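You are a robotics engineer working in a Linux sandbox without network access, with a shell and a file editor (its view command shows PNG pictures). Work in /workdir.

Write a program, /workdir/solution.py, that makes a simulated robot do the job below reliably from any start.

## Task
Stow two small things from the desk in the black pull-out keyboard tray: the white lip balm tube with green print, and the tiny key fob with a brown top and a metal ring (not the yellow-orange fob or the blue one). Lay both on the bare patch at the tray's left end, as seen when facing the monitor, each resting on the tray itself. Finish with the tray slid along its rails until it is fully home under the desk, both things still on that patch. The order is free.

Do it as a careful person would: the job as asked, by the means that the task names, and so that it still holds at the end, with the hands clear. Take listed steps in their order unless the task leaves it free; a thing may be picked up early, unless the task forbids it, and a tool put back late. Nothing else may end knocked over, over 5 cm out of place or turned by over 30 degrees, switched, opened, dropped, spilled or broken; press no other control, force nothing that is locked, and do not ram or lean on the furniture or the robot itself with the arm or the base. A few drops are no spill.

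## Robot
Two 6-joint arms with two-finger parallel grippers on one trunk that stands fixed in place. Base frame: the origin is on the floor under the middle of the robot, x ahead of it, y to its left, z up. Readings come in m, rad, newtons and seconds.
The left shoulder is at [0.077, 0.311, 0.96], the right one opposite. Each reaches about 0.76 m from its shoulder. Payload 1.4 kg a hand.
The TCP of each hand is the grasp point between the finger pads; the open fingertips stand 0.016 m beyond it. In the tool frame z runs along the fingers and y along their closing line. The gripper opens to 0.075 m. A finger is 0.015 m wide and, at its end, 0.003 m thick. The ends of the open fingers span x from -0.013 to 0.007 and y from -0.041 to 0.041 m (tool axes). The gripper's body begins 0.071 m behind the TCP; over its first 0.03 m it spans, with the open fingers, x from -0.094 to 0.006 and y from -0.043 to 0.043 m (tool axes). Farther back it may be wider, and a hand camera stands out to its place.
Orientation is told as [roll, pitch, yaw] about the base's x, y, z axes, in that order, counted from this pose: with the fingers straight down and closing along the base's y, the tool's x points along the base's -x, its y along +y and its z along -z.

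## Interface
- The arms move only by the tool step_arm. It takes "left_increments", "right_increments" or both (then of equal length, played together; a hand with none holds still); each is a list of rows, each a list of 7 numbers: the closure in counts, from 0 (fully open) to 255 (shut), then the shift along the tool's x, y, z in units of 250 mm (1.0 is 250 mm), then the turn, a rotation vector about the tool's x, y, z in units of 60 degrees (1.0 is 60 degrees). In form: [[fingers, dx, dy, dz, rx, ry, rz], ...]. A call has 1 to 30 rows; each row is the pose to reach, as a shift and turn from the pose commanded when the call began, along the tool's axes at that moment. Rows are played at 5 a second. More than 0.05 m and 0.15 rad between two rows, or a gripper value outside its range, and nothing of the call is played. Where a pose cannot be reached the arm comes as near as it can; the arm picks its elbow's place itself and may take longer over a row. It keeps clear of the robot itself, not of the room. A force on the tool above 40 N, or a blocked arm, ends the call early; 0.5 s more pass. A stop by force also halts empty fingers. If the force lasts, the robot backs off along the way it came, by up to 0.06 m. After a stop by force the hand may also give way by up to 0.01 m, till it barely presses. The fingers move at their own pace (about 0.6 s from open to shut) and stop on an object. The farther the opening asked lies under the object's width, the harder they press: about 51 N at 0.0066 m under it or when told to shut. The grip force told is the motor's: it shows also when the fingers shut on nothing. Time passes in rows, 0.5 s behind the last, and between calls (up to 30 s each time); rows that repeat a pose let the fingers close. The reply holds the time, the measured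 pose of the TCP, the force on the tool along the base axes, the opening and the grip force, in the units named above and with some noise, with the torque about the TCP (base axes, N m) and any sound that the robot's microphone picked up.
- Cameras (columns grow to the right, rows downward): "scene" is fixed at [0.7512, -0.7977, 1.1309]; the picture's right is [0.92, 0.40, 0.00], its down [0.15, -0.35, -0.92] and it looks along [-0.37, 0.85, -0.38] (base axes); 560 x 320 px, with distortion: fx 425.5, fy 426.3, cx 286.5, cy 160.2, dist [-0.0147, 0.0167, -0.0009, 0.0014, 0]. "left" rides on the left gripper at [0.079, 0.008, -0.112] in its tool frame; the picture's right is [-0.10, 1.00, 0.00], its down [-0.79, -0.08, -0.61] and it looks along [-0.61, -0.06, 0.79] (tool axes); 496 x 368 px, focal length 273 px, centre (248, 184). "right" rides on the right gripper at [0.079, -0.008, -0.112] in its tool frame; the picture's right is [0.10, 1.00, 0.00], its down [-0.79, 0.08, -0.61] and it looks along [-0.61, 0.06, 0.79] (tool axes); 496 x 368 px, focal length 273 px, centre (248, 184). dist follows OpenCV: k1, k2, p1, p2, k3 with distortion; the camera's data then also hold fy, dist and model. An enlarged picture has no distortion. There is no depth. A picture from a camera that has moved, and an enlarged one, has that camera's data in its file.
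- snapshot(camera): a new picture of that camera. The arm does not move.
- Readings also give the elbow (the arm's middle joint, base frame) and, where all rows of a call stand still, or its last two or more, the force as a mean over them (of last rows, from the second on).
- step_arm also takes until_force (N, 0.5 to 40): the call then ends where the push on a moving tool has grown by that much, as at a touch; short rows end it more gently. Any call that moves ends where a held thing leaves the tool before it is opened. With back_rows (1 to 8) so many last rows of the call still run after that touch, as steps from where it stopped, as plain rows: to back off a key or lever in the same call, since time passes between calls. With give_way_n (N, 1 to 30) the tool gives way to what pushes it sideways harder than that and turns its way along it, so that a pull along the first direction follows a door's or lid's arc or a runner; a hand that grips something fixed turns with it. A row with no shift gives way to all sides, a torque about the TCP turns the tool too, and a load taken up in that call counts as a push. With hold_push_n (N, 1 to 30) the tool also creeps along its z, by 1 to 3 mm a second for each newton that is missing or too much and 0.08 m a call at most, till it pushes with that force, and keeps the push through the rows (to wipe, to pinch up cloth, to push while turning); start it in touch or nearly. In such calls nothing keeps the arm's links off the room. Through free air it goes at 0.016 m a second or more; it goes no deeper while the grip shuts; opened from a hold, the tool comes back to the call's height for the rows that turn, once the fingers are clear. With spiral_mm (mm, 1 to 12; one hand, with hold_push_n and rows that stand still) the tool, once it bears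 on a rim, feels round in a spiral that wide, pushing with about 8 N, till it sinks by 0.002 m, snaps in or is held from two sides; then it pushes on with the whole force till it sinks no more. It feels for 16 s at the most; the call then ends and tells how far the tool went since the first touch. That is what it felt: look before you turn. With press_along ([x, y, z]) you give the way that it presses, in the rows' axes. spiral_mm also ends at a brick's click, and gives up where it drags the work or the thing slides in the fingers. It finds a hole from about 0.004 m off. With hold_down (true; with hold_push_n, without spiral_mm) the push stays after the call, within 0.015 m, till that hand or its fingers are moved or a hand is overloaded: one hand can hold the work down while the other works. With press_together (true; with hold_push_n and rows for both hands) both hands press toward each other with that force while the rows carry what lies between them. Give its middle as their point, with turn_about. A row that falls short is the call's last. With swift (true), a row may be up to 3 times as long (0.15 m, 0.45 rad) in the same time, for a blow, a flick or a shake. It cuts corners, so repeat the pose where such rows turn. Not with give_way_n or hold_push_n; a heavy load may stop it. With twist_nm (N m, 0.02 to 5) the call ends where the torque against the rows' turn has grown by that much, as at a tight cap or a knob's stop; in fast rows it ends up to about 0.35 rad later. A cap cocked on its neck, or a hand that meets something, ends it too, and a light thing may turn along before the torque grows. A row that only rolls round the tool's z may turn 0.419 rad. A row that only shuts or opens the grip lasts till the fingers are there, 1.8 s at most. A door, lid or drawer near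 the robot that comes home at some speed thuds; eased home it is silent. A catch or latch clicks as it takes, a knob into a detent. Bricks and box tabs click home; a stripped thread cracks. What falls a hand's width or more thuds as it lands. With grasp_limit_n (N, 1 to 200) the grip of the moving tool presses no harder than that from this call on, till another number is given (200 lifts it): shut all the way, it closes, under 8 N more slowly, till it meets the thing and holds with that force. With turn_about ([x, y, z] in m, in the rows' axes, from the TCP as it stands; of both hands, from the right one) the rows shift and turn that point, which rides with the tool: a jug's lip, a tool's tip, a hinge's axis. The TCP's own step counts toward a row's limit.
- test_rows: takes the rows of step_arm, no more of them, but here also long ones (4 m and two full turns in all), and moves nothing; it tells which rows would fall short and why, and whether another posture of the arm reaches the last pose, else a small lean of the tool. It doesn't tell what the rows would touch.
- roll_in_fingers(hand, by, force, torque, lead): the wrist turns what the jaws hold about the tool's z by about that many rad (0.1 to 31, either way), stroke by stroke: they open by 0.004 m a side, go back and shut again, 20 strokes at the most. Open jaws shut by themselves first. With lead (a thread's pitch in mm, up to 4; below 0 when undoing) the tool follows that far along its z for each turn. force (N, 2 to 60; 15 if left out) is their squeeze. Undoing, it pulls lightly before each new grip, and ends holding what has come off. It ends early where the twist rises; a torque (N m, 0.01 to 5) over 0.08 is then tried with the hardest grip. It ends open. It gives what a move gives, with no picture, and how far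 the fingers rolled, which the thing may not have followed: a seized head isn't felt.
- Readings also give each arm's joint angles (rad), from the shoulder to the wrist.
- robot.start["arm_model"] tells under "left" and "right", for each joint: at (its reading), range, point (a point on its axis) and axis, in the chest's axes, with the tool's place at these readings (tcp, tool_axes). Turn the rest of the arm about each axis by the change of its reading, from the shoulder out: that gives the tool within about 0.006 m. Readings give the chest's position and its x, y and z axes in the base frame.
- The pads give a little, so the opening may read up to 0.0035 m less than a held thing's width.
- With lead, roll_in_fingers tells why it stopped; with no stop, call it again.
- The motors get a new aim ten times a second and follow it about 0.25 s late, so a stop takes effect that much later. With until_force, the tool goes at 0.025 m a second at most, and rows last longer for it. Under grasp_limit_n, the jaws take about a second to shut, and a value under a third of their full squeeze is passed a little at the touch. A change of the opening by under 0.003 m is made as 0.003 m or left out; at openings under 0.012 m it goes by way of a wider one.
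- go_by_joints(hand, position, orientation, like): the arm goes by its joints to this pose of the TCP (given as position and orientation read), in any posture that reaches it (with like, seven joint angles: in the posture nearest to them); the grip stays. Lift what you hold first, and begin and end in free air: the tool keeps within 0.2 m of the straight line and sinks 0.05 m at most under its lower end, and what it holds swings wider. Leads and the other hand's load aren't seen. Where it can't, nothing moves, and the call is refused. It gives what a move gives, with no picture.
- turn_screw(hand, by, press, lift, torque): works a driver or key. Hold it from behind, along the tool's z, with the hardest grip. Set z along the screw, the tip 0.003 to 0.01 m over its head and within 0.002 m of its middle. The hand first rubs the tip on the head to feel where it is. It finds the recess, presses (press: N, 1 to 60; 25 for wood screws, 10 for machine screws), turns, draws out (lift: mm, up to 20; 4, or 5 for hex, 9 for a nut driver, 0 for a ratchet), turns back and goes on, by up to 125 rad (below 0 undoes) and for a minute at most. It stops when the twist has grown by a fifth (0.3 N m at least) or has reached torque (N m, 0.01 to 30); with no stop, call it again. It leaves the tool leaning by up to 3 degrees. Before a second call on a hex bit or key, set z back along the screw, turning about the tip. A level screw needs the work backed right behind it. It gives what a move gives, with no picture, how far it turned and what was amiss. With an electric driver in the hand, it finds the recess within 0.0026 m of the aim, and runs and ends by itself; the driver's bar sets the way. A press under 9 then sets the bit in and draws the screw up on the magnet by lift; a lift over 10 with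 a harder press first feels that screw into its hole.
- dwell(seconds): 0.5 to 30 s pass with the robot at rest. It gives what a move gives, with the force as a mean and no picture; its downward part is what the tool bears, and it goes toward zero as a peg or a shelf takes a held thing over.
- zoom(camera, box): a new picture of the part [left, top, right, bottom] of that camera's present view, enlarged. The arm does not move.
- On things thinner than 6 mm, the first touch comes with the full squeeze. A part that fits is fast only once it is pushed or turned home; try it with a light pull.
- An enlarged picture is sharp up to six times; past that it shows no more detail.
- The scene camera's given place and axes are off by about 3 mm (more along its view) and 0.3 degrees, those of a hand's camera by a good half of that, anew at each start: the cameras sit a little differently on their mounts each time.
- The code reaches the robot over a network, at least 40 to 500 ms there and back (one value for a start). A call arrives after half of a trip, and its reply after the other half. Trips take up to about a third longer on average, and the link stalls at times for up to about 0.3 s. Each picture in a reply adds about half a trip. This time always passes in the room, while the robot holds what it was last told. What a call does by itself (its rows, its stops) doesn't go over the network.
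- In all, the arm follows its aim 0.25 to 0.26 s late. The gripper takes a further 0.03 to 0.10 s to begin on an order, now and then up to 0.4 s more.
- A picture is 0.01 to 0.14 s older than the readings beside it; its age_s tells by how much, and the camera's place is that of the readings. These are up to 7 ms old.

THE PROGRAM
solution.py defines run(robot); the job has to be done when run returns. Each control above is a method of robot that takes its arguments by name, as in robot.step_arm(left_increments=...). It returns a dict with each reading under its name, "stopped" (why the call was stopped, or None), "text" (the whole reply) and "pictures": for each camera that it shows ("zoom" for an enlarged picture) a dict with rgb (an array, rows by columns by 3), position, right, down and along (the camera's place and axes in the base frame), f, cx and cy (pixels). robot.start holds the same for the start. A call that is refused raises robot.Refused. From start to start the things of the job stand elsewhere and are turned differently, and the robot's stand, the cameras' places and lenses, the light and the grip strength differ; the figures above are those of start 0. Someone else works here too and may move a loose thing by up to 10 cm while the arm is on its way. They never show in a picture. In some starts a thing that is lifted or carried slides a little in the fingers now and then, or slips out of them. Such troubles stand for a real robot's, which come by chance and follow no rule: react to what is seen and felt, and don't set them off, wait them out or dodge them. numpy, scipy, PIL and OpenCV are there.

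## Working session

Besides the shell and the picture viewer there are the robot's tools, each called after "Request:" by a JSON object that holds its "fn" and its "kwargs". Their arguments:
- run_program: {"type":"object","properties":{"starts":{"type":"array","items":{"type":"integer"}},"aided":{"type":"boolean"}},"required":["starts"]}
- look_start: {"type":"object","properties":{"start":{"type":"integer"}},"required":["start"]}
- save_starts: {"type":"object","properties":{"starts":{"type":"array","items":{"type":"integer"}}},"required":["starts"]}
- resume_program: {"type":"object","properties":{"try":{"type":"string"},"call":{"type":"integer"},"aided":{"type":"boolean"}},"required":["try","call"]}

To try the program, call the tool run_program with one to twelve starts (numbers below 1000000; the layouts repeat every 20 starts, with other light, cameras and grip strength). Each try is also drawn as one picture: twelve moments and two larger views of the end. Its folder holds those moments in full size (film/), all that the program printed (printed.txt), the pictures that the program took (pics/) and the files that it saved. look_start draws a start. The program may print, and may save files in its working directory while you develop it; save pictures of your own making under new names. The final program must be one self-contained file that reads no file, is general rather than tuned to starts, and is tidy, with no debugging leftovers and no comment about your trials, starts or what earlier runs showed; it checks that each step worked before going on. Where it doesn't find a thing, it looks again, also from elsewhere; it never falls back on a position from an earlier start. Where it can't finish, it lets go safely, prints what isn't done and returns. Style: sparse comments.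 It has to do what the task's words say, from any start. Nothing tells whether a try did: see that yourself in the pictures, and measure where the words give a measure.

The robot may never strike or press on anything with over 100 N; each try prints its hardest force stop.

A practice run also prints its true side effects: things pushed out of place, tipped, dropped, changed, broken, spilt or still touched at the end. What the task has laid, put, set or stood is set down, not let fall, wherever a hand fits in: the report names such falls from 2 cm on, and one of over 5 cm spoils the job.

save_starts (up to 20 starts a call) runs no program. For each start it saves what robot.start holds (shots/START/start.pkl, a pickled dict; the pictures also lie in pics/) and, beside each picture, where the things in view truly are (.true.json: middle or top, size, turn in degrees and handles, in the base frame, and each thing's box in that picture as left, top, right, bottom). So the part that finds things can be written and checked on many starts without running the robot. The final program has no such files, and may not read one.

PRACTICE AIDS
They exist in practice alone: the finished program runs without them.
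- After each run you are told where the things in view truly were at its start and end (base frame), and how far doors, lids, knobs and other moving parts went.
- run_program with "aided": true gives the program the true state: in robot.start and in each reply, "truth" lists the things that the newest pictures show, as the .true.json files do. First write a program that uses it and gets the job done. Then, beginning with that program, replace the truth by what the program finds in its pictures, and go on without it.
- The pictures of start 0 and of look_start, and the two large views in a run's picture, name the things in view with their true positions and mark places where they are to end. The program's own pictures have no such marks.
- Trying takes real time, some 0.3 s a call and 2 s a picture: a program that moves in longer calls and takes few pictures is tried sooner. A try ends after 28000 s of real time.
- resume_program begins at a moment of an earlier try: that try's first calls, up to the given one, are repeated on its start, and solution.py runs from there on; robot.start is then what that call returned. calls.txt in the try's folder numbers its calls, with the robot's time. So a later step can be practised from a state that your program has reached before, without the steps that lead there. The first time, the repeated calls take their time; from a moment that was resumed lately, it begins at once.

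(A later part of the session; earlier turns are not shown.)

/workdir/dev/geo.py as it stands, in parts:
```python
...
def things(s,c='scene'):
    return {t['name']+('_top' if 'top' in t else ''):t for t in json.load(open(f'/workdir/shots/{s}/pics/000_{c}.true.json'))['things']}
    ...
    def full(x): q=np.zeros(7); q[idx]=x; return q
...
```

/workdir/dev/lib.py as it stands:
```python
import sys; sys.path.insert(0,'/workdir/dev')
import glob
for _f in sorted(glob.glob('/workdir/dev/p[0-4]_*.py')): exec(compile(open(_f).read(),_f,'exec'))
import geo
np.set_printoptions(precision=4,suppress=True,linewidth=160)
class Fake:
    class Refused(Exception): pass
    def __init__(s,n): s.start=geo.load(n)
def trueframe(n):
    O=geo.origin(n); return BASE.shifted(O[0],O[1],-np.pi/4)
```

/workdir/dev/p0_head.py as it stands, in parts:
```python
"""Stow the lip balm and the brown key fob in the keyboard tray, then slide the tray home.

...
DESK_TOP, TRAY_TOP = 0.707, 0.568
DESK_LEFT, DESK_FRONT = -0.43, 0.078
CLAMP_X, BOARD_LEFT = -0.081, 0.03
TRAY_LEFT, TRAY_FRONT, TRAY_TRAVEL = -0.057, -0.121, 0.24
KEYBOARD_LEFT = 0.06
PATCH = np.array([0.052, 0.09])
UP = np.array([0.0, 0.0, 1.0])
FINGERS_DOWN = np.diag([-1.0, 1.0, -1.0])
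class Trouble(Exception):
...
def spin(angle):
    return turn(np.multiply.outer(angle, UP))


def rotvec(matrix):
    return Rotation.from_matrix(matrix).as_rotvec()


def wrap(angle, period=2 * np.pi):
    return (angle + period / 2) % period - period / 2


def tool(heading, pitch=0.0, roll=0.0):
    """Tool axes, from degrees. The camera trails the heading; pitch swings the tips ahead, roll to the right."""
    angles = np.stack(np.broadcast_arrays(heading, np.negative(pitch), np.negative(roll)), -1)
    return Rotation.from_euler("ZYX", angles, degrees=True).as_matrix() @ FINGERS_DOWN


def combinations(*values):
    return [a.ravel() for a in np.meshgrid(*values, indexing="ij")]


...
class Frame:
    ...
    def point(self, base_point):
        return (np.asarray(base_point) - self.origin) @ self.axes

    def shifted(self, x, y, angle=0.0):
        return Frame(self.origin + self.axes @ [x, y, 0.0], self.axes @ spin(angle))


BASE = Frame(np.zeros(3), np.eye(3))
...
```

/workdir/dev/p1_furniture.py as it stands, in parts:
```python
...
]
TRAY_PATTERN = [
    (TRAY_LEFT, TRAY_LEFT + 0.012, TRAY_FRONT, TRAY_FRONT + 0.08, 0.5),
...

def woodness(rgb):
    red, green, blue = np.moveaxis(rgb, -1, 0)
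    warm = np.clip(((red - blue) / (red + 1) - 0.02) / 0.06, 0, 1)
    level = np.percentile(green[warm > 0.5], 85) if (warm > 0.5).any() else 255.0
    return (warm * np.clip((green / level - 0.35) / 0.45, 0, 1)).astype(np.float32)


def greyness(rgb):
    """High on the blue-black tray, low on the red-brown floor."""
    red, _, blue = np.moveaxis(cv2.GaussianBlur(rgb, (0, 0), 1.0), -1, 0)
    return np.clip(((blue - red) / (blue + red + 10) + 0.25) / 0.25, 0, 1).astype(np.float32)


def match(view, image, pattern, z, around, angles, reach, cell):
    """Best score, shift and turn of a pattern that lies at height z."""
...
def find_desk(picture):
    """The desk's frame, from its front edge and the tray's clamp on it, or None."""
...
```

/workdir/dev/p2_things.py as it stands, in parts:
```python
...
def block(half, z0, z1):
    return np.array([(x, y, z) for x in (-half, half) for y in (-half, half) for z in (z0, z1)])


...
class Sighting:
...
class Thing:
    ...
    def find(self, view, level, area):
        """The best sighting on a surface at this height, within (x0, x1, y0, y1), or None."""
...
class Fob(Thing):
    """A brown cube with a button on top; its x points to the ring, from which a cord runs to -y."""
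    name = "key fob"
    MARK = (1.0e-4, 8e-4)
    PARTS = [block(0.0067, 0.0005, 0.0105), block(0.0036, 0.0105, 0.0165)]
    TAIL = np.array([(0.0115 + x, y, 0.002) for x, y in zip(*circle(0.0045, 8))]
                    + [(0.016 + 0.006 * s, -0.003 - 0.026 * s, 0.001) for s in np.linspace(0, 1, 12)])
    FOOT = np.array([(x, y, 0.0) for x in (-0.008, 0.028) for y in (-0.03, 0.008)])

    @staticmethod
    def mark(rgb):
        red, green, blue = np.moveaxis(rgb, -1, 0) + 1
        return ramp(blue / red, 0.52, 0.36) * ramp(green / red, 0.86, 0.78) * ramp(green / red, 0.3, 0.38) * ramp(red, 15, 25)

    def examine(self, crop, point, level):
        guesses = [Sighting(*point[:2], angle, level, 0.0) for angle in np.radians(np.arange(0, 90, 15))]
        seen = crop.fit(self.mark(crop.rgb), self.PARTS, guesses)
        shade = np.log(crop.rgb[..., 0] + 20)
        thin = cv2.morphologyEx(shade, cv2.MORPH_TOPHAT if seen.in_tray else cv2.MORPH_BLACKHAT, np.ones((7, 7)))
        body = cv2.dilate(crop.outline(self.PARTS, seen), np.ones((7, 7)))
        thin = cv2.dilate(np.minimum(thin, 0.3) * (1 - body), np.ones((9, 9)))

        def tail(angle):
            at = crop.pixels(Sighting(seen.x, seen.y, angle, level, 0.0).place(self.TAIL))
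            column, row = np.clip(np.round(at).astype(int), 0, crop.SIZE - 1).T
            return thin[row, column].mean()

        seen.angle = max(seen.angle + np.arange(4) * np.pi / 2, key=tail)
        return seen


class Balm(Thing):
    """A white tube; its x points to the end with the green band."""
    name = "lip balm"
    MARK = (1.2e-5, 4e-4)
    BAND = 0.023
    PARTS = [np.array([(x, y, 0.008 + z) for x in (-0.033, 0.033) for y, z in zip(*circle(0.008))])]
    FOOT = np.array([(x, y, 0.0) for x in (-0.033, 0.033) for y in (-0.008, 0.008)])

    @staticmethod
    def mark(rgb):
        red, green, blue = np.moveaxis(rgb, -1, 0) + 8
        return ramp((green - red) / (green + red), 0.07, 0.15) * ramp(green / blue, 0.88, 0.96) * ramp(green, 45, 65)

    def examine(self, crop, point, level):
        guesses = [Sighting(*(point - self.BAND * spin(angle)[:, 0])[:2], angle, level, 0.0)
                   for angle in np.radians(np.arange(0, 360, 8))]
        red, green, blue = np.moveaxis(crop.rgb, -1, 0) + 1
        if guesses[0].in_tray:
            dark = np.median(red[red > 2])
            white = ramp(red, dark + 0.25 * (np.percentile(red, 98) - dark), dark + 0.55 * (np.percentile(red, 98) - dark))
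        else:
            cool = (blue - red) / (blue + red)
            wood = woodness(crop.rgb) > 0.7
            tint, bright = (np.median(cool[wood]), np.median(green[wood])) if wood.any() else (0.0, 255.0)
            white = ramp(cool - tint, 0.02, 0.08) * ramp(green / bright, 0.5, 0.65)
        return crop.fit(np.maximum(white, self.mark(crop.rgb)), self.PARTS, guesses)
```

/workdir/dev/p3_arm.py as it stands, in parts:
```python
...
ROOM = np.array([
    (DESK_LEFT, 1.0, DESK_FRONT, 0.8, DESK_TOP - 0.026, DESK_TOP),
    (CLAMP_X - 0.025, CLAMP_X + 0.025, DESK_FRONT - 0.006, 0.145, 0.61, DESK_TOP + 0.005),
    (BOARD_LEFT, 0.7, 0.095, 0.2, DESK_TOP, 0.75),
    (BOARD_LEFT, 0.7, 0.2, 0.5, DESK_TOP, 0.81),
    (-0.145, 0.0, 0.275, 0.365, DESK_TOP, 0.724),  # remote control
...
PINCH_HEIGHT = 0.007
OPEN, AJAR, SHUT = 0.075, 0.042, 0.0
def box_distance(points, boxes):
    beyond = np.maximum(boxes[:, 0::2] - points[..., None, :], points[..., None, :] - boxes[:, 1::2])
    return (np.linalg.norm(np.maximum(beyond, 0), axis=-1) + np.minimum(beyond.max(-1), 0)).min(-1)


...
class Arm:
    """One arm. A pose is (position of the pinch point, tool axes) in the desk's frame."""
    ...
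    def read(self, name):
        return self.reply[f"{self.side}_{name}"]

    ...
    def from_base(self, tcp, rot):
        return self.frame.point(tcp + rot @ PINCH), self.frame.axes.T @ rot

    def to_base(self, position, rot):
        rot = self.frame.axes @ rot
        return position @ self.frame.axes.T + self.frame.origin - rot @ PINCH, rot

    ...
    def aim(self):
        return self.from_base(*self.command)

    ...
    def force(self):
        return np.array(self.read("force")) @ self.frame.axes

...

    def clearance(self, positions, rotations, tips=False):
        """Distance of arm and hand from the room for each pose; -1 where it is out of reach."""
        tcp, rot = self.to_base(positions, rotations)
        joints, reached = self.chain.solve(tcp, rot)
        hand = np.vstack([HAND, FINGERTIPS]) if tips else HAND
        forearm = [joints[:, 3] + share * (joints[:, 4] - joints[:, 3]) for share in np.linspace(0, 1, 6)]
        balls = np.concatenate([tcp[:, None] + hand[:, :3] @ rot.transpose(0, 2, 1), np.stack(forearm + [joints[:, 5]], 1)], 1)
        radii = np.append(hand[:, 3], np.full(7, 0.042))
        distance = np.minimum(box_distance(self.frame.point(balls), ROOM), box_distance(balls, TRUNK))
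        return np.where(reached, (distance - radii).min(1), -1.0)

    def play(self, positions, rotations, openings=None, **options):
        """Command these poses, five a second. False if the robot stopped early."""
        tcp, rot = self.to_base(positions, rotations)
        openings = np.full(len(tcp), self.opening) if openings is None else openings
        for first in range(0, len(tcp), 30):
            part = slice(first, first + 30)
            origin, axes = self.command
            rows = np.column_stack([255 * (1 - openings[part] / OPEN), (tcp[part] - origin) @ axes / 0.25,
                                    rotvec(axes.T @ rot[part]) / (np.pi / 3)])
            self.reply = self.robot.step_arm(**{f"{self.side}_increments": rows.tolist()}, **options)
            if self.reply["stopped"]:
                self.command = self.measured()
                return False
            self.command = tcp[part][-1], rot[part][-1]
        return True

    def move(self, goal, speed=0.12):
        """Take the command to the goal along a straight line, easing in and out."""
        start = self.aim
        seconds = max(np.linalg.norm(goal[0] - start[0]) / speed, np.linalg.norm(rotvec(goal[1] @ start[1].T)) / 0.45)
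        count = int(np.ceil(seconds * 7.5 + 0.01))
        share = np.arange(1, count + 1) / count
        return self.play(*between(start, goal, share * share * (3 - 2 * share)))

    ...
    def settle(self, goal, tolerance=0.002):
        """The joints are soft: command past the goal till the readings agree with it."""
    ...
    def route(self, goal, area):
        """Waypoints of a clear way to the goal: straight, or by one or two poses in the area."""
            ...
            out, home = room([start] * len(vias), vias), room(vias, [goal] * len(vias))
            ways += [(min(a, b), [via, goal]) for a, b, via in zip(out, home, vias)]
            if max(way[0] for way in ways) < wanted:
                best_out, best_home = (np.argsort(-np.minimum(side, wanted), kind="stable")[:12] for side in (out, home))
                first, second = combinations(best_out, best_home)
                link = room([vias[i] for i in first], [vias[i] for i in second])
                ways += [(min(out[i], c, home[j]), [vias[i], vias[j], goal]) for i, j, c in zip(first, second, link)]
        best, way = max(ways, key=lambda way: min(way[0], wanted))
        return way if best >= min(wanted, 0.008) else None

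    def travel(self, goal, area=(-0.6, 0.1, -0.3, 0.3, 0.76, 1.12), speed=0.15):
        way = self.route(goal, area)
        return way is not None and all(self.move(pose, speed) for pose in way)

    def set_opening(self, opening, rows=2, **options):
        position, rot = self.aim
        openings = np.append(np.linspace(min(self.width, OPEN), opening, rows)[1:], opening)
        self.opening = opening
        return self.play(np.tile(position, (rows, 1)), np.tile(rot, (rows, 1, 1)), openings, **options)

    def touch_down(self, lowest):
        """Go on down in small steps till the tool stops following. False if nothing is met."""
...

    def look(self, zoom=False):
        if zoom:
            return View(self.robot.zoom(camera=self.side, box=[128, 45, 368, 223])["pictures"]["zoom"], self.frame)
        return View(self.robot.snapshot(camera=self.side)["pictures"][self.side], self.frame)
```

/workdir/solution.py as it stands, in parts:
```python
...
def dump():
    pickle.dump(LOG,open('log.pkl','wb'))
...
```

```bash
cd /workdir; python - <<'E'
import re
p='dev/p3_arm.py'; s=open(p).read()
s=s.replace('''    def clearance(self, positions, rotations, tips=False):
        """Distance of arm and hand from the room for each pose; -1 where it is out of reach."""''','''    def clearance(self, positions, rotations, tips=False, room=ROOM):
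        """Distance of arm and hand from the room for each pose; -1 where it is out of reach."""''')
s=s.replace("box_distance(self.frame.point(balls), ROOM)","box_distance(self.frame.point(balls), room)")
s=s.replace('''    def play(self, positions,''','''    def choose(self, positions, rotations, cost, rises=()):
        """The cheapest pose that is clear, also at these heights above it. A millimetre of room is worth 1."""
        positions = np.broadcast_to(positions, (len(cost), 3))
        order = np.argsort(cost)[:np.isfinite(cost).sum()]
        best, pose = np.inf, None
        for first in range(0, len(order), 400):
            batch = order[first:first + 400]
            if cost[batch[0]] >= best:
                break
            room = self.clearance(positions[batch], rotations[batch])
            for rise in rises:
                free = room > 0.006
                if free.any():
                    above = self.clearance(positions[batch[free]] + rise * UP, rotations[batch[free]], tips=True)
                    room[free] = np.minimum(room[free], above)
            total = np.where(room > 0.006, cost[batch] + 1000 * np.maximum(0.03 - room, 0), np.inf)
            if total.min() < best:
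                best, index = total.min(), batch[total.argmin()]
                pose = positions[index], rotations[index]
        return pose

    def play(self, positions,''')
open(p,'w').write(s)

p='dev/p2_things.py'; s=open(p).read()
s=s.replace('''    FOOT = np.array([(x, y, 0.0) for x in (-0.008, 0.028) for y in (-0.03, 0.008)])
''','''    FOOT = np.vstack([block(0.008, 0.0, 0.0)[::2], TAIL[::2], [(0.026, -0.03, 0.0)]])
    PITCH, SPOT = 20, np.array([0.016, 0.008])
''')
s=s.replace('''    def examine(self, crop, point, level):
        guesses = [Sighting(*point[:2]''','''    @staticmethod
    def awkwardness(axes):
        return np.degrees(np.arccos(np.clip(axes[:, 2, 2], -1, 1)))

    def examine(self, crop, point, level):
        guesses = [Sighting(*point[:2]''')
s=s.replace('''    FOOT = np.array([(x, y, 0.0) for x in (-0.033, 0.033) for y in (-0.008, 0.008)])
''','''    FOOT = np.array([(x, y, 0.0) for x in np.linspace(-0.033, 0.033, 7) for y in (-0.008, 0.008)])
    PITCH, SPOT = 12, np.array([-0.014, -0.042])
''')
s=s.replace('''    def examine(self, crop, point, level):
        guesses = [Sighting(*(point - self.BAND''','''    @staticmethod
    def awkwardness(axes):
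        """It should lie level, and along the rails so that it doesn't roll when the tray slides."""
        across, _, slope = np.degrees(np.arcsin(np.clip(np.abs(axes[:, :, 0]), 0, 1))).T
        return 1.5 * slope + 0.3 * across

    def examine(self, crop, point, level):
        guesses = [Sighting(*(point - self.BAND''')
open(p,'w').write(s)

p='dev/p1_furniture.py'; s=open(p).read()
a=s.index('TRAY_PATTERN'); b=s.index('def woodness')
s=s[:a]+'''CORNER_PATTERN = [
    (0.0, 0.012, 0.0, 0.08, 0.5), (-0.012, 0.0, 0.0, 0.08, -0.5),
    (0.0, 0.1, 0.0, 0.012, 0.5), (0.0, 0.1, -0.012, 0.0, -0.5),
]


'''+s[b:]
s+='''def find_tray(view):
    """How far the tray's front left corner lies from where it is expected, or None."""
    corner = (TRAY_LEFT, TRAY_FRONT)
    score, x, y, _ = match(view, greyness(view.rgb), CORNER_PATTERN, TRAY_TOP, corner, np.radians(np.arange(-8, 9)), 0.06, 0.001)
    return np.array([x, y]) - corner if score > 0.5 else None


'''
s=s.replace("else None\n\ndef find_tray","else None\n\n\ndef find_tray")
open(p,'w').write(s)
E
cat > dev/p4_job.py <<'E'
# ---------------------------------------------------------------- the job

DESK_AREA = (DESK_LEFT - 0.04, 0.2, DESK_FRONT - 0.035, 0.55)
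TRAY_AREA = (TRAY_LEFT - 0.03, 0.2, TRAY_FRONT - 0.03, 0.16)
DESK_LOOKOUTS = [(-0.2, 0.04, 0.85), (-0.32, 0.12, 0.85), (-0.1, 0.13, 0.85), (-0.22, 0.22, 0.85), (-0.33, 0.02, 0.83)]
TRAY_LOOKOUTS = [(-0.03, -0.105, 0.635), (-0.04, -0.13, 0.68), (0.0, -0.04, 0.68)]
LOW_OVER_DESK = (DESK_LEFT + 0.04, -0.02, DESK_FRONT + 0.03, 0.3, DESK_TOP + 0.06, DESK_TOP + 0.09)
CARRY_HEIGHT = DESK_TOP + 0.05
GRIP_FORCE = 20


def gaps(points, others):
    """Least distance, seen from above, from each set of points to the others."""
    return np.linalg.norm(points[..., None, :2] - others[:, :2], axis=-1).min((-1, -2))


def finger_marks(positions, rotations, opening):
    tips = np.array([(x, side * (opening / 2 + 0.003), 0.0) for x in (-0.008, 0.006) for side in (-1, 1)])
    return positions[..., None, :] + tips @ rotations.transpose(0, 2, 1)


def patch_margin(points):
    return (PATCH - np.abs(points[..., :2])).min((-1, -2))


class Job:
    def __init__(self, robot):
        self.robot = robot
        self.left, self.right = Arm(robot, "left", BASE), Arm(robot, "right", BASE)
        self.things = [Fob(), Balm()]
        self.seen = {}
        self.laid = {}  # for each thing that was set down on the patch, the pose to see it from
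        self.holding = False
        self.tray_home = False

    def do(self):
        self.locate_desk()
        self.locate_tray()
        for _ in range(12):
            thing = next((t for t in self.things if t not in self.laid), None)
            if thing:
                self.stow(thing)
            elif all(self.check(t) for t in reversed(self.things)):
                break
        else:
            raise Trouble("too many tries")
        self.rest_left()
        self.close_tray()

    # ------------------------------------------------------------ looking

    def locate_desk(self):
        frame = find_desk(self.robot.start["pictures"]["scene"])
        if frame is None:
            raise Trouble("the desk wasn't found")
        self.left.frame = self.right.frame = frame
        if not self.right.travel(self.right.from_base(np.array([0.25, -0.4, 0.98]), FINGERS_DOWN)):
            raise Trouble("the right hand couldn't make room")

    def look_from(self, place, heading, pitch):
        headings, pitches, rolls = combinations(np.arange(-40, 41, 10), np.arange(-5, 26, 5), np.arange(-10, 26, 5))
        cost = 0.3 * np.abs(headings) + np.abs(pitches) + 0.5 * np.abs(rolls)
        pose = self.left.choose(np.array(place), tool(heading + headings, pitch + pitches, rolls), cost)
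        return self.left.look() if pose and self.left.travel(pose) else None

    def locate_tray(self):
        """Tie the frame to the tray as the left hand sees it from close by."""
        for place in 2 * TRAY_LOOKOUTS[:2]:
            view = self.look_from(place, 90, 5)
            shift = view and find_tray(view)
            if shift is not None:
                self.left.frame = self.right.frame = self.left.frame.shifted(*shift)
                if np.linalg.norm(shift) < 0.03:
                    return
        raise Trouble("the tray wasn't found")

    def spot(self, thing, view):
        found = [thing.find(view, DESK_TOP, DESK_AREA), thing.find(view, TRAY_TOP, TRAY_AREA)] if view else []
        seen = max(filter(None, found), key=lambda seen: seen.score, default=None)
        if seen:
            self.seen[thing] = seen
        return seen

    def glance(self, thing):
        return self.spot(thing, self.left.look(zoom=True)) or self.spot(thing, self.left.look())

    def search(self, thing):
        lookouts = [(place, 70, 15) for place in DESK_LOOKOUTS] + [(place, 90, 5) for place in TRAY_LOOKOUTS]
        if thing in self.seen:
            last = self.seen.pop(thing)
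            lookouts.sort(key=lambda lookout: np.linalg.norm(lookout[0] - last.place(np.zeros(3)) - [-0.02, -0.08, 0.12]))
        for lookout in lookouts:
            view = self.look_from(*lookout)
            for other in self.things:
                if other not in self.seen:
                    self.spot(other, view)
            if thing in self.seen:
                return self.seen[thing]
        raise Trouble(f"the {thing.name} wasn't found")

    def check(self, thing):
        """Look whether a thing that was set down lies on the patch; if not, it has to be stowed again."""
        seen = self.left.travel(self.laid[thing]) and self.glance(thing)
        if not (seen and seen.in_tray and patch_margin(seen.place(thing.FOOT)) > 0.002):
            del self.laid[thing]
        return thing in self.laid

    # ------------------------------------------------------------ picking up

    def neighbour(self, thing, in_tray):
        """The other thing's footprint, if it lies on this surface."""
        other = next(t for t in self.things if t is not thing)
        seen = self.seen.get(other)
        return seen.place(other.FOOT) if seen and seen.in_tray == in_tray else np.full((1, 3), 9.0)

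    def plan_grasp(self, thing, seen):
        flips, slews, pitches, rolls = combinations([0, 180], [-15, 0, 15], np.arange(-8, 45, 4), np.arange(-25, 26, 5))
        rotations = tool(np.degrees(seen.angle) + flips + slews, pitches, rolls)
        position = seen.place(PINCH_HEIGHT * UP)
        crowding = np.maximum(0.008 - gaps(finger_marks(position, rotations, AJAR), self.neighbour(thing, seen.in_tray)), 0)
        turning = np.linalg.norm(rotvec(rotations @ self.left.pose[1].T), axis=1)
        cost = 0.6 * np.abs(pitches - thing.PITCH) + 1.5 * np.abs(rolls) + 1.5 * np.abs(slews) + 3 * turning + 1000 * crowding
        return self.left.choose(position, rotations, cost, rises=(0.025, 0.06))

    def hover(self, thing, seen):
        """Bring the fingers just over the thing, looking anew at each stage. Returns where it lies."""
        height = 0.08
        for _ in range(6):
            grasp = self.plan_grasp(thing, seen)
            if not grasp or not self.left.travel((grasp[0] + height * UP, grasp[1])):
                return None
            before, seen = seen, self.glance(thing)
            if not seen:
                return None
            moved = np.linalg.norm(seen.xy - before.xy)
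            if height < 0.05 and moved < 0.015 and abs(wrap(seen.angle - before.angle, np.pi)) < 0.25:
                return seen
            height = 0.04 if moved < 0.05 else 0.08
        return None

    def straddle(self, thing, seen):
        """Set the fingertips down on either side of the thing. Returns where it lies."""
        arm = self.left
        grasp = self.plan_grasp(thing, seen)
        if not grasp or not arm.settle((grasp[0] + 0.025 * UP, grasp[1]), 0.003):
            return None
        position, rot = grasp
        for _ in range(3):
            if not (arm.settle((position + 0.007 * UP, rot)) and arm.touch_down(position[2] - 0.012)):
                return None
            pinch = arm.pose[0]
            level = np.clip(pinch[2] - PINCH_HEIGHT, seen.level - 0.008, seen.level + 0.008)
            between_fingers = thing.find(arm.look(zoom=True), level, (pinch[[0, 0, 1, 1]] + [-0.04, 0.04, -0.04, 0.04]))
            if not between_fingers:
                return None
            position = between_fingers.place(PINCH_HEIGHT * UP)
            along, across, _ = np.abs((position - pinch) @ spin(between_fingers.angle))
            if along < thing.SLACK and across < 0.006:
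                return between_fingers
            if max(along, across) > 0.016:
                return None
            arm.shift(0.012 * UP)
        return None

    def grips(self):
        return 0.009 < self.left.width < 0.023

    def pick(self, thing):
        """Returns the thing's axes in the tool's frame, or None."""
        arm = self.left
        arm.set_opening(AJAR)
        seen = self.hover(thing, self.search(thing))
        seen = seen and self.straddle(thing, seen)
        if seen:
            held = arm.pose[1].T @ spin(seen.angle)
            arm.set_opening(SHUT, grasp_limit_n=GRIP_FORCE)
            self.holding = self.grips()
            if self.holding:
                return held
        self.let_go()
        return None

    # ------------------------------------------------------------ setting down

    def plan_place(self, thing, held):
        headings, pitches, rolls, right, ahead = combinations(
            np.arange(-30, 121, 10), np.arange(0, 41, 4), np.arange(-8, 29, 4), [-0.008, 0, 0.008], [-0.024, -0.012, 0, 0.012])
        rotations = tool(headings, pitches, rolls)
        axes = rotations @ held
        foot = thing.FOOT @ spin(np.arctan2(axes[:, 1, 0], axes[:, 0, 0])).transpose(0, 2, 1)
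        positions = np.column_stack([right, ahead, np.zeros(len(foot))]) + [*thing.SPOT, 0.0] - (foot.min(1) + foot.max(1)) / 2
        positions[:, 2] = TRAY_TOP + PINCH_HEIGHT
        foot = foot + positions[:, None]
        others = [self.neighbour(thing, True)] + [
            Sighting(*t.SPOT, np.pi / 2, TRAY_TOP, 0.0).place(t.FOOT) for t in self.things if t is not thing and t not in self.laid]
        gap = gaps(np.concatenate([foot, finger_marks(positions, rotations, AJAR)], 1), np.vstack(others))
        cost = (thing.awkwardness(axes) + 0.5 * np.abs(rolls) + 300 * np.hypot(right, ahead)
                + 1500 * np.maximum(0.016 - gap, 0) + 1500 * np.maximum(0.016 - patch_margin(foot), 0))
        return self.left.choose(positions, rotations, cost, rises=(0.04, 0.07, 0.1, 0.17))

    def carry(self, place):
        """Stay low over the desk, and never over the floor beside the tray."""
        arm = self.left
        position, rot = arm.pose
        if position[2] > DESK_TOP - 0.03:
            if not (arm.settle((np.append(position[:2], CARRY_HEIGHT), rot), 0.008) and self.grips()):
                return False
            edge = np.array([-0.015, DESK_FRONT + 0.03, CARRY_HEIGHT + 0.008])
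            above = np.append(place[0][:2], edge[2])
            if not (arm.travel((edge, place[1]), LOW_OVER_DESK) and arm.move((above, place[1]))):
                return False
        elif not (arm.settle((position + 0.025 * UP, rot), 0.008) and arm.move((place[0] + 0.035 * UP, place[1]))):
            return False
        return arm.move((place[0] + 0.025 * UP, place[1])) and arm.settle((place[0] + 0.007 * UP, place[1])) and self.grips()

    def let_go(self):
        """Set down what is held, part the fingers slowly and lift them straight up."""
        arm = self.left
        if self.holding and self.grips():
            arm.lower(DESK_TOP if arm.pose[0][1] > DESK_FRONT and arm.pose[0][2] > DESK_TOP - 0.03 else TRAY_TOP)
        self.holding = False
        if arm.opening < AJAR:
            arm.set_opening(AJAR, rows=6)
        arm.shift(0.05 * UP)

    def stow(self, thing):
        held = self.pick(thing)
        if held is None:
            return
        place = self.plan_place(thing, held)
        if place and self.carry(place) and self.left.touch_down(place[0][2] - 0.012) and self.grips():
            self.holding = False
            self.let_go()
            self.laid[thing] = self.left.aim
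            self.check(thing)
        else:
            self.let_go()

    def rest_left(self):
        if not self.left.travel((np.array([-0.3, 0.05, 0.88]), tool(70, 10))):
            raise Trouble("the left hand couldn't make room")

    # ------------------------------------------------------------ the tray

    def plan_push(self):
        """The pose of the shut fingers for each y on the way; they level out to pass under the desk."""
        def pose(x, first, last, y):
            share = np.clip((y - TRAY_FACE) / (TRAY_TRAVEL - 0.02), 0, 1)
            return np.stack(np.broadcast_arrays(x, y - 0.006, TRAY_TOP - 0.012), -1), tool(90, first + share * (last - first))

        options = combinations(np.arange(0.02, 0.21, 0.02), [40, 48, 56], np.arange(72, 88, 3))
        ys = np.linspace(TRAY_FACE - 0.05, TRAY_FACE + TRAY_TRAVEL + 0.015, 8)
        room = np.min([self.right.clearance(*pose(*options, y), room=ROOM[:-2]) for y in ys], 0)
        best = np.argmax(np.minimum(room, 0.03) - 0.01 * np.abs(options[0] - 0.06) - 1e-5 * np.abs(options[1] - 48))
        if room[best] < 0.008:
            raise Trouble("the tray is out of reach")
        return lambda y: pose(*(values[best] for values in options), y)

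    def close_tray(self):
        arm = self.right
        pose = self.plan_push()
        aimed = TRAY_FACE - 0.04
        start, rot = pose(aimed)
        arm.set_opening(SHUT, grasp_limit_n=GRIP_FORCE)
        if not (arm.travel((start + 0.1 * UP, rot), (-0.05, 0.3, -0.35, -0.05, 0.7, 1.0)) and arm.move((start, rot)) and arm.settle((start, rot))):
            raise Trouble("the right hand didn't get to the tray's front")
        home = TRAY_FACE + TRAY_TRAVEL
        places, pushes = [arm.pose[0][1] + 0.006], [0.0]
        while len(places) < 80:
            step = 0.03 if TRAY_FACE + 0.01 < places[-1] < home - 0.06 else 0.01 if places[-1] < home - 0.025 else 0.004
            (old, old_rot), (new, new_rot) = pose(aimed), pose(aimed + step)
            position, rot = arm.aim
            aimed += step
            if not arm.move((position + new - old, new_rot @ old_rot.T @ rot), 0.04):
                break
            places.append(arm.pose[0][1] + 0.006)
            pushes.append(-arm.force[1])
            if len(places) > 3 and places[-1] - places[-3] < 0.002 and places[-1] > home - 0.02 and pushes[-1] > pushes[-3] + 3:
                self.tray_home = True
                break
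            if np.linalg.norm(arm.force) > 36 or places[-1] > home + 0.03:
                break
        arm.move(pose(places[-1] - 0.03), 0.06)
        arm.move(pose(min(places[-1] - 0.05, TRAY_FACE + 0.06)))
        if not self.tray_home:
            raise Trouble(f"the tray stopped {home - places[-1]:.3f} m short of home")


def run(robot):
    job = Job(robot)
    try:
        job.do()
        print("Done: the key fob and the lip balm lie on the patch, and the tray is home.")
    except (Trouble, robot.Refused) as trouble:
        if job.holding:
            job.let_go()
        undone = [f"the {t.name} isn't stowed" for t in job.things if t not in job.laid]
        print(f"Not done ({trouble}): " + ", ".join(undone + ["the tray isn't home"]) + ".")
E
python - <<'E'
p='/workdir/dev/p0_head.py'; s=open(p).read()
s=s.replace("TRAY_LEFT, TRAY_FRONT, TRAY_TRAVEL = -0.057, -0.121, 0.24","TRAY_LEFT, TRAY_FRONT, TRAY_FACE, TRAY_TRAVEL = -0.057, -0.121, -0.114, 0.24")
open(p,'w').write(s)
p='/workdir/dev/p2_things.py'; s=open(p).read()
s=s.replace("PITCH, SPOT = 20,","PITCH, SLACK, SPOT = 20, 0.0035,").replace("PITCH, SPOT = 12,","PITCH, SLACK, SPOT = 12, 0.007,")
open(p,'w').write(s)
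p='/workdir/dev/p3_arm.py'; s=open(p).read()
s=s.replace('''    def look(self''','''    def lower(self, level):
        position, rot = self.pose
        if position[2] > level + 0.02:
            self.settle((np.append(position[:2], level + 0.018), rot), 0.004)
        return self.touch_down(level - 0.005)

    def look(self''')
open(p,'w').write(s)
E
cat > dev/wrap.py <<'E'


# ---- development logging
import pickle, time, traceback
np.set_printoptions(precision=4, suppress=True, linewidth=200)
_LOG = []
_S = {}
def _truth(name):
    t = _S.get("truth") or []
    if isinstance(t, dict): t = t.get("things", [])
    f = _S["job"].left.frame
    out = None
    for x in t:
        if x["name"] == name and "centre" in x:
            out = [f.point(x["centre"]), x.get("yaw"), x.get("tilt"), x.get("now")]
    return out
def _t():
    fb, f, b, c = (_truth(n) for n in ("brown key fob's button", "brown key fob", "lip balm", "lip balm cap"))
    s = ""
    if f: s += f" |fob {fb[0] if fb else f[0]} yaw {(f[1]-45+180)%360-180:.0f} tilt {f[2]}" + (f" btn {fb[3]}" if fb and abs(fb[3])>0.0005 else "")
    if b and c: s += f" |balm {b[0]*0.74+c[0]*0.26} yaw {np.degrees(np.arctan2(*(b[0]-c[0])[1::-1])):.0f} tilt {b[2]}"
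    return s
def _ang(rot):
    h, p, r = Rotation.from_matrix(rot @ FINGERS_DOWN).as_euler("ZYX", degrees=True)
    return f"({h:.0f},{-p:.0f},{-r:.0f})"
def _fmt(v):
    if isinstance(v, Sighting): return f"S({v.x:.4f} {v.y:.4f} {np.degrees(wrap(v.angle)):.0f} lv{v.level:.4f} sc{v.score:.2f})"
    if isinstance(v, tuple) and len(v) == 2 and getattr(v[1], "shape", 0) == (3, 3): return f"{v[0]}{_ang(v[1])}"
    if isinstance(v, Thing): return v.name
    if isinstance(v, View): return "view"
    if isinstance(v, np.ndarray) and v.ndim > 1: return "arr"
    return str(v)[:80]
class _Proxy:
    def __init__(s, robot):
        s.r, s.start, s.Refused, s.n = robot, robot.start, robot.Refused, 0
        _S["truth"] = robot.start.get("truth"); _LOG.append(("start", {}, robot.start, None))
    def __getattr__(s, name):
        def call(**kw):
            r = getattr(s.r, name)(**kw); s.n += 1; _S["n"] = s.n
            if r.get("truth"): _S["truth"] = r["truth"]
            _S["clock"] = r.get("clock", _S.get("clock"))
            f = _S["job"].left.frame
            _LOG.append((name, kw, r, (f.origin, f.axes)))
            extra = [l for l in r["text"].split("\n") if l.startswith(("heard", "stopped")) or "short" in l or "reach" in l]
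            if extra: print("   !!", s.n, extra)
            return r
        return call
def _spy(cls, name, state=False, truth=False):
    f = getattr(cls, name)
    def g(self, *a, **k):
        t = time.process_time(); r = f(self, *a, **k); t = time.process_time() - t
        arm = self if isinstance(self, Arm) else None
        st = f" @{_fmt(arm.pose)} d{np.round((arm.aim[0]-arm.pose[0])*1000)} F{np.round(arm.force)} w{arm.width}" if state else ""
        print(f"[{_S.get('n',0)} t{_S.get('clock',0)}] {name}({', '.join(_fmt(x) for x in a[:2] if not isinstance(x, np.ndarray) or x.size<4)}) -> {_fmt(r)}{st}{_t() if truth else ''}" + (f" cpu{t:.1f}" if t > 1 else ""))
        return r
    setattr(cls, name, g)
for _n in ("travel", "settle", "touch_down", "set_opening"): _spy(Arm, _n, True, _n in ("touch_down", "set_opening"))
for _n in ("spot", "check", "straddle", "let_go"): _spy(Job, _n, truth=True)
for _n in ("plan_place", "carry", "locate_tray", "hover"): _spy(Job, _n)
_find_tray = find_tray
def find_tray(view):
    r = _find_tray(view)
    print("find_tray", r, match(view, greyness(view.rgb), CORNER_PATTERN, TRAY_TOP, (TRAY_LEFT, TRAY_FRONT), np.radians(np.arange(-8, 9)), 0.06, 0.001))
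    return r
_init = Job.__init__
def _i(self, robot): _S["job"] = self; _init(self, robot)
Job.__init__ = _i
_move = Arm.move
def _m(self, *a, **k):
    r = _move(self, *a, **k)
    if self.side == "right" and self.pose[0][2] < 0.6:
        t = _truth("keyboard tray")
        print(f"  push [{_S['n']}] @{_fmt(self.pose)} d{np.round((self.aim[0]-self.pose[0])*1000)} F{np.round(self.force)} tray {t[3] if t else None}")
    return r
Arm.move = _m
_run = run
def run(robot):
    try:
        _run(_Proxy(robot))
        for x in (robot.start.get("truth") or []):
            if "top" in x and x["name"] == "keyboard tray": print("true origin in final frame", _S["job"].left.frame.point(x["top"]))
    except Exception:
        traceback.print_exc(); print(traceback.format_exc())
    finally:
        pickle.dump(_LOG, open("log.pkl", "wb"))
E
cat > dev/build.sh <<'E'
#!/bin/bash
cd /workdir/dev
if [ "$1" = final ]; then cat p0_head.py p1_furniture.py p2_things.py p3_arm.py p4_job.py > ../solution.py
else cat p0_head.py p1_furniture.py p2_things.py p3_arm.py p4_job.py wrap.py > ../solution.py; fi
python -m py_compile ../solution.py && wc -l ../solution.py
E
chmod +x dev/build.sh; dev/build.sh
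cat > /tmp/t.py <<'E'
exec(open('/workdir/dev/lib.py').read())
import time
def ang(rot):
    h, p, r = Rotation.from_matrix(rot @ FINGERS_DOWN).as_euler("ZYX", degrees=True)
    return f"({h:.0f},{-p:.0f},{-r:.0f})"
for n in range(20):
    j=Job(Fake(n)); f=trueframe(n); j.left.frame=j.right.frame=f
    th={}
    for c in ('scene','left','right'): th.update(geo.things(n,c))
    fob,balm=j.things
    k=th['brown key fob']; a=np.radians(k['yaw']-45)
    c=f.point(k['centre'])-spin(a)@[0.010,-0.011,0]
    sf=Sighting(c[0],c[1],a,DESK_TOP,1); sb=Sighting(-0.168,0.137,np.pi/2,DESK_TOP,1)
    j.seen={fob:sf,balm:sb}
    line=f'{n} base {f.point(j.left.chain.points[0])[:2]} '
    for t,s in ((fob,sf),(balm,sb)):
        t0=time.time()
        g=j.plan_grasp(t,s); held=g[1].T@spin(s.angle); t1=time.time()
        p=j.plan_place(t,held); t2=time.time()
        ax=p[1]@held
        j.seen[t]=Sighting(*p[0][:2],np.arctan2(ax[1,0],ax[0,0]),TRAY_TOP,1); j.laid[t]=1
        cl=min(j.left.clearance(p[0]+np.outer([0,.04,.07,.1,.17],UP),np.tile(p[1],(5,1,1))))
        j.left.command=j.left.to_base(np.append(g[0][:2],CARRY_HEIGHT),g[1])
        way=j.left.route((np.array([-0.015,DESK_FRONT+0.03,CARRY_HEIGHT+0.008]),p[1]),LOW_OVER_DESK)
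        line+=f'| {g[0][:2]}{ang(g[1])} c{j.left.clearance(g[0][None],g[1][None])[0]:.3f} -> {p[0][:2]}{ang(p[1])} c{cl:.3f} m{patch_margin(j.seen[t].place(t.FOOT)):.3f} way{len(way) if way else None} {t1-t0:.1f}s {t2-t1:.1f}s'
    pp=j.plan_push()
    print(line,'| push',pp(-0.15)[0][0].round(2),ang(pp(-0.15)[1]),ang(pp(0.13)[1]))
E
python /tmp/t.py
```

```text
979 ../solution.py
0 base [-0.5982 -0.0057] | [-0.3571  0.1529](12,20,-0) c0.034 -> [ 0.0052 -0.0081](10,32,-0) c0.030 m0.016 way1 0.2s 2.0s| [-0.168  0.137](90,12,-0) c0.035 -> [-0.022 -0.042](100,12,16) c0.026 m0.014 way1 0.2s 0.4s | push 0.04 (90,48,-0) (90,84,-0)
1 base [-0.5481 -0.0559] | [-0.3082  0.229 ](64,20,-0) c0.034 -> [ 0.025 -0.003](0,28,-0) c0.023 m0.019 way1 0.2s 0.5s| [-0.168  0.137](90,12,-0) c0.035 -> [-0.022 -0.042](90,12,4) c0.033 m0.015 wayNone 0.2s 0.4s | push 0.06 (90,48,-0) (90,78,0)
2 base [-0.498   0.0438] | [-0.2052  0.256 ](31,20,-0) c0.034 -> [ 0.007 -0.005](0,20,-0) c0.031 m0.019 way1 0.2s 0.9s| [-0.168  0.137](90,12,-0) c0.035 -> [-0.022 -0.042](90,12,-0) c0.035 m0.015 way1 0.2s 0.5s | push 0.18 (90,48,-0) (90,84,-0)
3 base [-0.5482 -0.0559] | [-0.3176  0.2396](130,20,-0) c0.032 -> [ 0.025 -0.003](0,28,-0) c0.023 m0.019 way1 0.2s 0.7s| [-0.168  0.137](90,12,-0) c0.035 -> [-0.022 -0.042](90,12,4) c0.033 m0.015 wayNone 0.2s 0.5s | push 0.04 (90,48,-0) (90,78,0)
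4 base [-0.5481  0.0444] | [-0.248   0.2611](77,20,-0) c0.034 -> [ 0.025 -0.003](0,24,-0) c0.020 m0.019 way1 0.2s 0.7s| [-0.168  0.137](90,12,-0) c0.035 -> [-0.014 -0.042](90,12,8) c0.031 m0.015 way1 0.2s 0.4s | push 0.12 (90,48,-0) (90,84,-0)
5 base [-0.5983 -0.0056] | [-0.2254  0.1302](-36,20,0) c0.034 -> [ 0.025 -0.003](0,40,-0) c0.027 m0.019 way1 0.2s 0.7s| [-0.168  0.137](90,12,-0) c0.035 -> [-0.022 -0.042](90,12,16) c0.026 m0.015 way1 0.2s 0.3s | push 0.04 (90,48,-0) (90,84,-0)
6 base [-0.5474 -0.0056] | [-0.2236  0.1195](102,20,-0) c0.034 -> [ 0.007 -0.005](0,20,-0) c0.031 m0.019 way1 0.2s 0.7s| [-0.168  0.137](90,12,-0) c0.035 -> [-0.022 -0.042](100,12,4) c0.033 m0.014 way1 0.2s 0.6s | push 0.06 (90,48,-0) (90,84,-0)
7 base [-0.5483 -0.0561] | [-0.2354  0.2727](78,20,-0) c0.034 -> [ 0.025 -0.003](0,28,-0) c0.023 m0.019 way1 0.2s 0.5s| [-0.168  0.137](90,12,-0) c0.035 -> [-0.022 -0.042](90,12,4) c0.033 m0.015 wayNone 0.2s 0.6s | push 0.04 (90,48,-0) (90,78,0)
8 base [-0.5479  0.0446] | [-0.2431  0.1028](110,20,-0) c0.034 -> [ 0.007 -0.005](0,20,-0) c0.031 m0.019 way1 0.2s 0.7s| [-0.168  0.137](90,12,-0) c0.035 -> [-0.022 -0.042](100,12,8) c0.031 m0.014 way1 0.2s 0.5s | push 0.12 (90,48,-0) (90,84,-0)
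9 base [-0.4973 -0.0559] | [-0.2299  0.165 ](74,20,-0) c0.034 -> [ 0.025 -0.003](0,20,-0) c0.017 m0.019 way1 0.2s 0.5s| [-0.168  0.137](90,12,-0) c0.035 -> [-0.014 -0.042](90,12,-0) c0.035 m0.015 way1 0.2s 0.5s | push 0.06 (90,48,-0) (90,81,0)
10 base [-0.4977 -0.0057] | [-0.2352  0.2517](37,20,-0) c0.034 -> [ 0.007 -0.005](0,20,-0) c0.031 m0.019 way1 0.1s 0.9s| [-0.168  0.137](90,12,-0) c0.035 -> [-0.022 -0.042](90,12,-0) c0.035 m0.015 way1 0.2s 0.6s | push 0.1 (90,40,0) (90,84,-0)
11 base [-0.4971 -0.056 ] | [-0.3053  0.2606](24,4,-0) c0.024 -> [0.017 0.009](0,12,-0) c0.017 m0.027 way1 0.1s 1.0s| [-0.168  0.137](90,12,-0) c0.035 -> [-0.014 -0.042](90,12,-0) c0.035 m0.015 way1 0.2s 0.7s | push 0.06 (90,48,-0) (90,81,0)
12 base [-0.4978  0.0437] | [-0.3029  0.2828](2,-4,-0) c0.031 -> [0.017 0.009](0,12,-0) c0.017 m0.027 way1 0.1s 1.1s| [-0.168  0.137](90,12,-0) c0.035 -> [-0.014 -0.042](90,12,-0) c0.035 m0.015 way1 0.2s 0.6s | push 0.18 (90,48,-0) (90,84,-0)
13 base [-0.5475 -0.0059] | [-0.1878  0.2748](1,20,0) c0.034 -> [ 0.025 -0.003](0,24,-0) c0.020 m0.019 way1 0.2s 0.5s| [-0.168  0.137](90,12,-0) c0.035 -> [-0.022 -0.042](90,12,4) c0.033 m0.015 way1 0.2s 0.6s | push 0.06 (90,48,-0) (90,84,-0)
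14 base [-0.5983 -0.0057] | [-0.2382  0.158 ](109,20,-0) c0.034 -> [ 0.025 -0.003](0,40,-0) c0.027 m0.019 way1 0.2s 0.7s| [-0.168  0.137](90,12,-0) c0.035 -> [-0.022 -0.042](90,12,16) c0.026 m0.015 way1 0.2s 0.5s | push 0.04 (90,48,-0) (90,84,-0)
15 base [-0.5474 -0.0057] | [-0.2486  0.2519](-33,20,-0) c0.030 -> [ 0.025 -0.003](0,24,-0) c0.020 m0.019 way1 0.2s 0.5s| [-0.168  0.137](90,12,-0) c0.035 -> [-0.022 -0.042](90,12,4) c0.033 m0.015 way1 0.2s 0.4s | push 0.06 (90,48,-0) (90,84,-0)
16 base [-0.548  -0.0557] | [-0.3679  0.253 ](-18,-8,-0) c0.030 -> [ 0.025 -0.003](0,28,-0) c0.023 m0.019 way1 0.1s 1.5s| [-0.168  0.137](90,12,-0) c0.035 -> [-0.022 -0.042](90,12,4) c0.033 m0.015 wayNone 0.2s 0.6s | push 0.04 (90,48,-0) (90,78,0)
17 base [-0.5979 -0.0055] | [-0.2956  0.249 ](50,24,-0) c0.033 -> [ 0.0052 -0.0081](10,32,-0) c0.030 m0.016 way1 0.1s 1.3s| [-0.168  0.137](90,12,-0) c0.035 -> [-0.022 -0.042](100,12,16) c0.026 m0.014 way1 0.2s 0.5s | push 0.04 (90,48,-0) (90,84,-0)
18 base [-0.5473 -0.0055] | [-0.3252  0.1682](-1,20,-0) c0.034 -> [ 0.007 -0.005](0,20,-0) c0.031 m0.019 way1 0.2s 0.7s| [-0.168  0.137](90,12,-0) c0.035 -> [-0.022 -0.042](100,12,4) c0.033 m0.014 way1 0.2s 0.6s | push 0.06 (90,48,-0) (90,84,-0)
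19 base [-0.5474  0.0438] | [-0.3501  0.1743](84,16,-0) c0.026 -> [ 0.025 -0.003](0,24,-0) c0.020 m0.019 way1 0.2s 0.6s| [-0.168  0.137](90,12,-0) c0.035 -> [-0.014 -0.042](90,12,8) c0.031 m0.015 way1 0.2s 0.5s | push 0.12 (90,48,-0) (90,84,-0)
```

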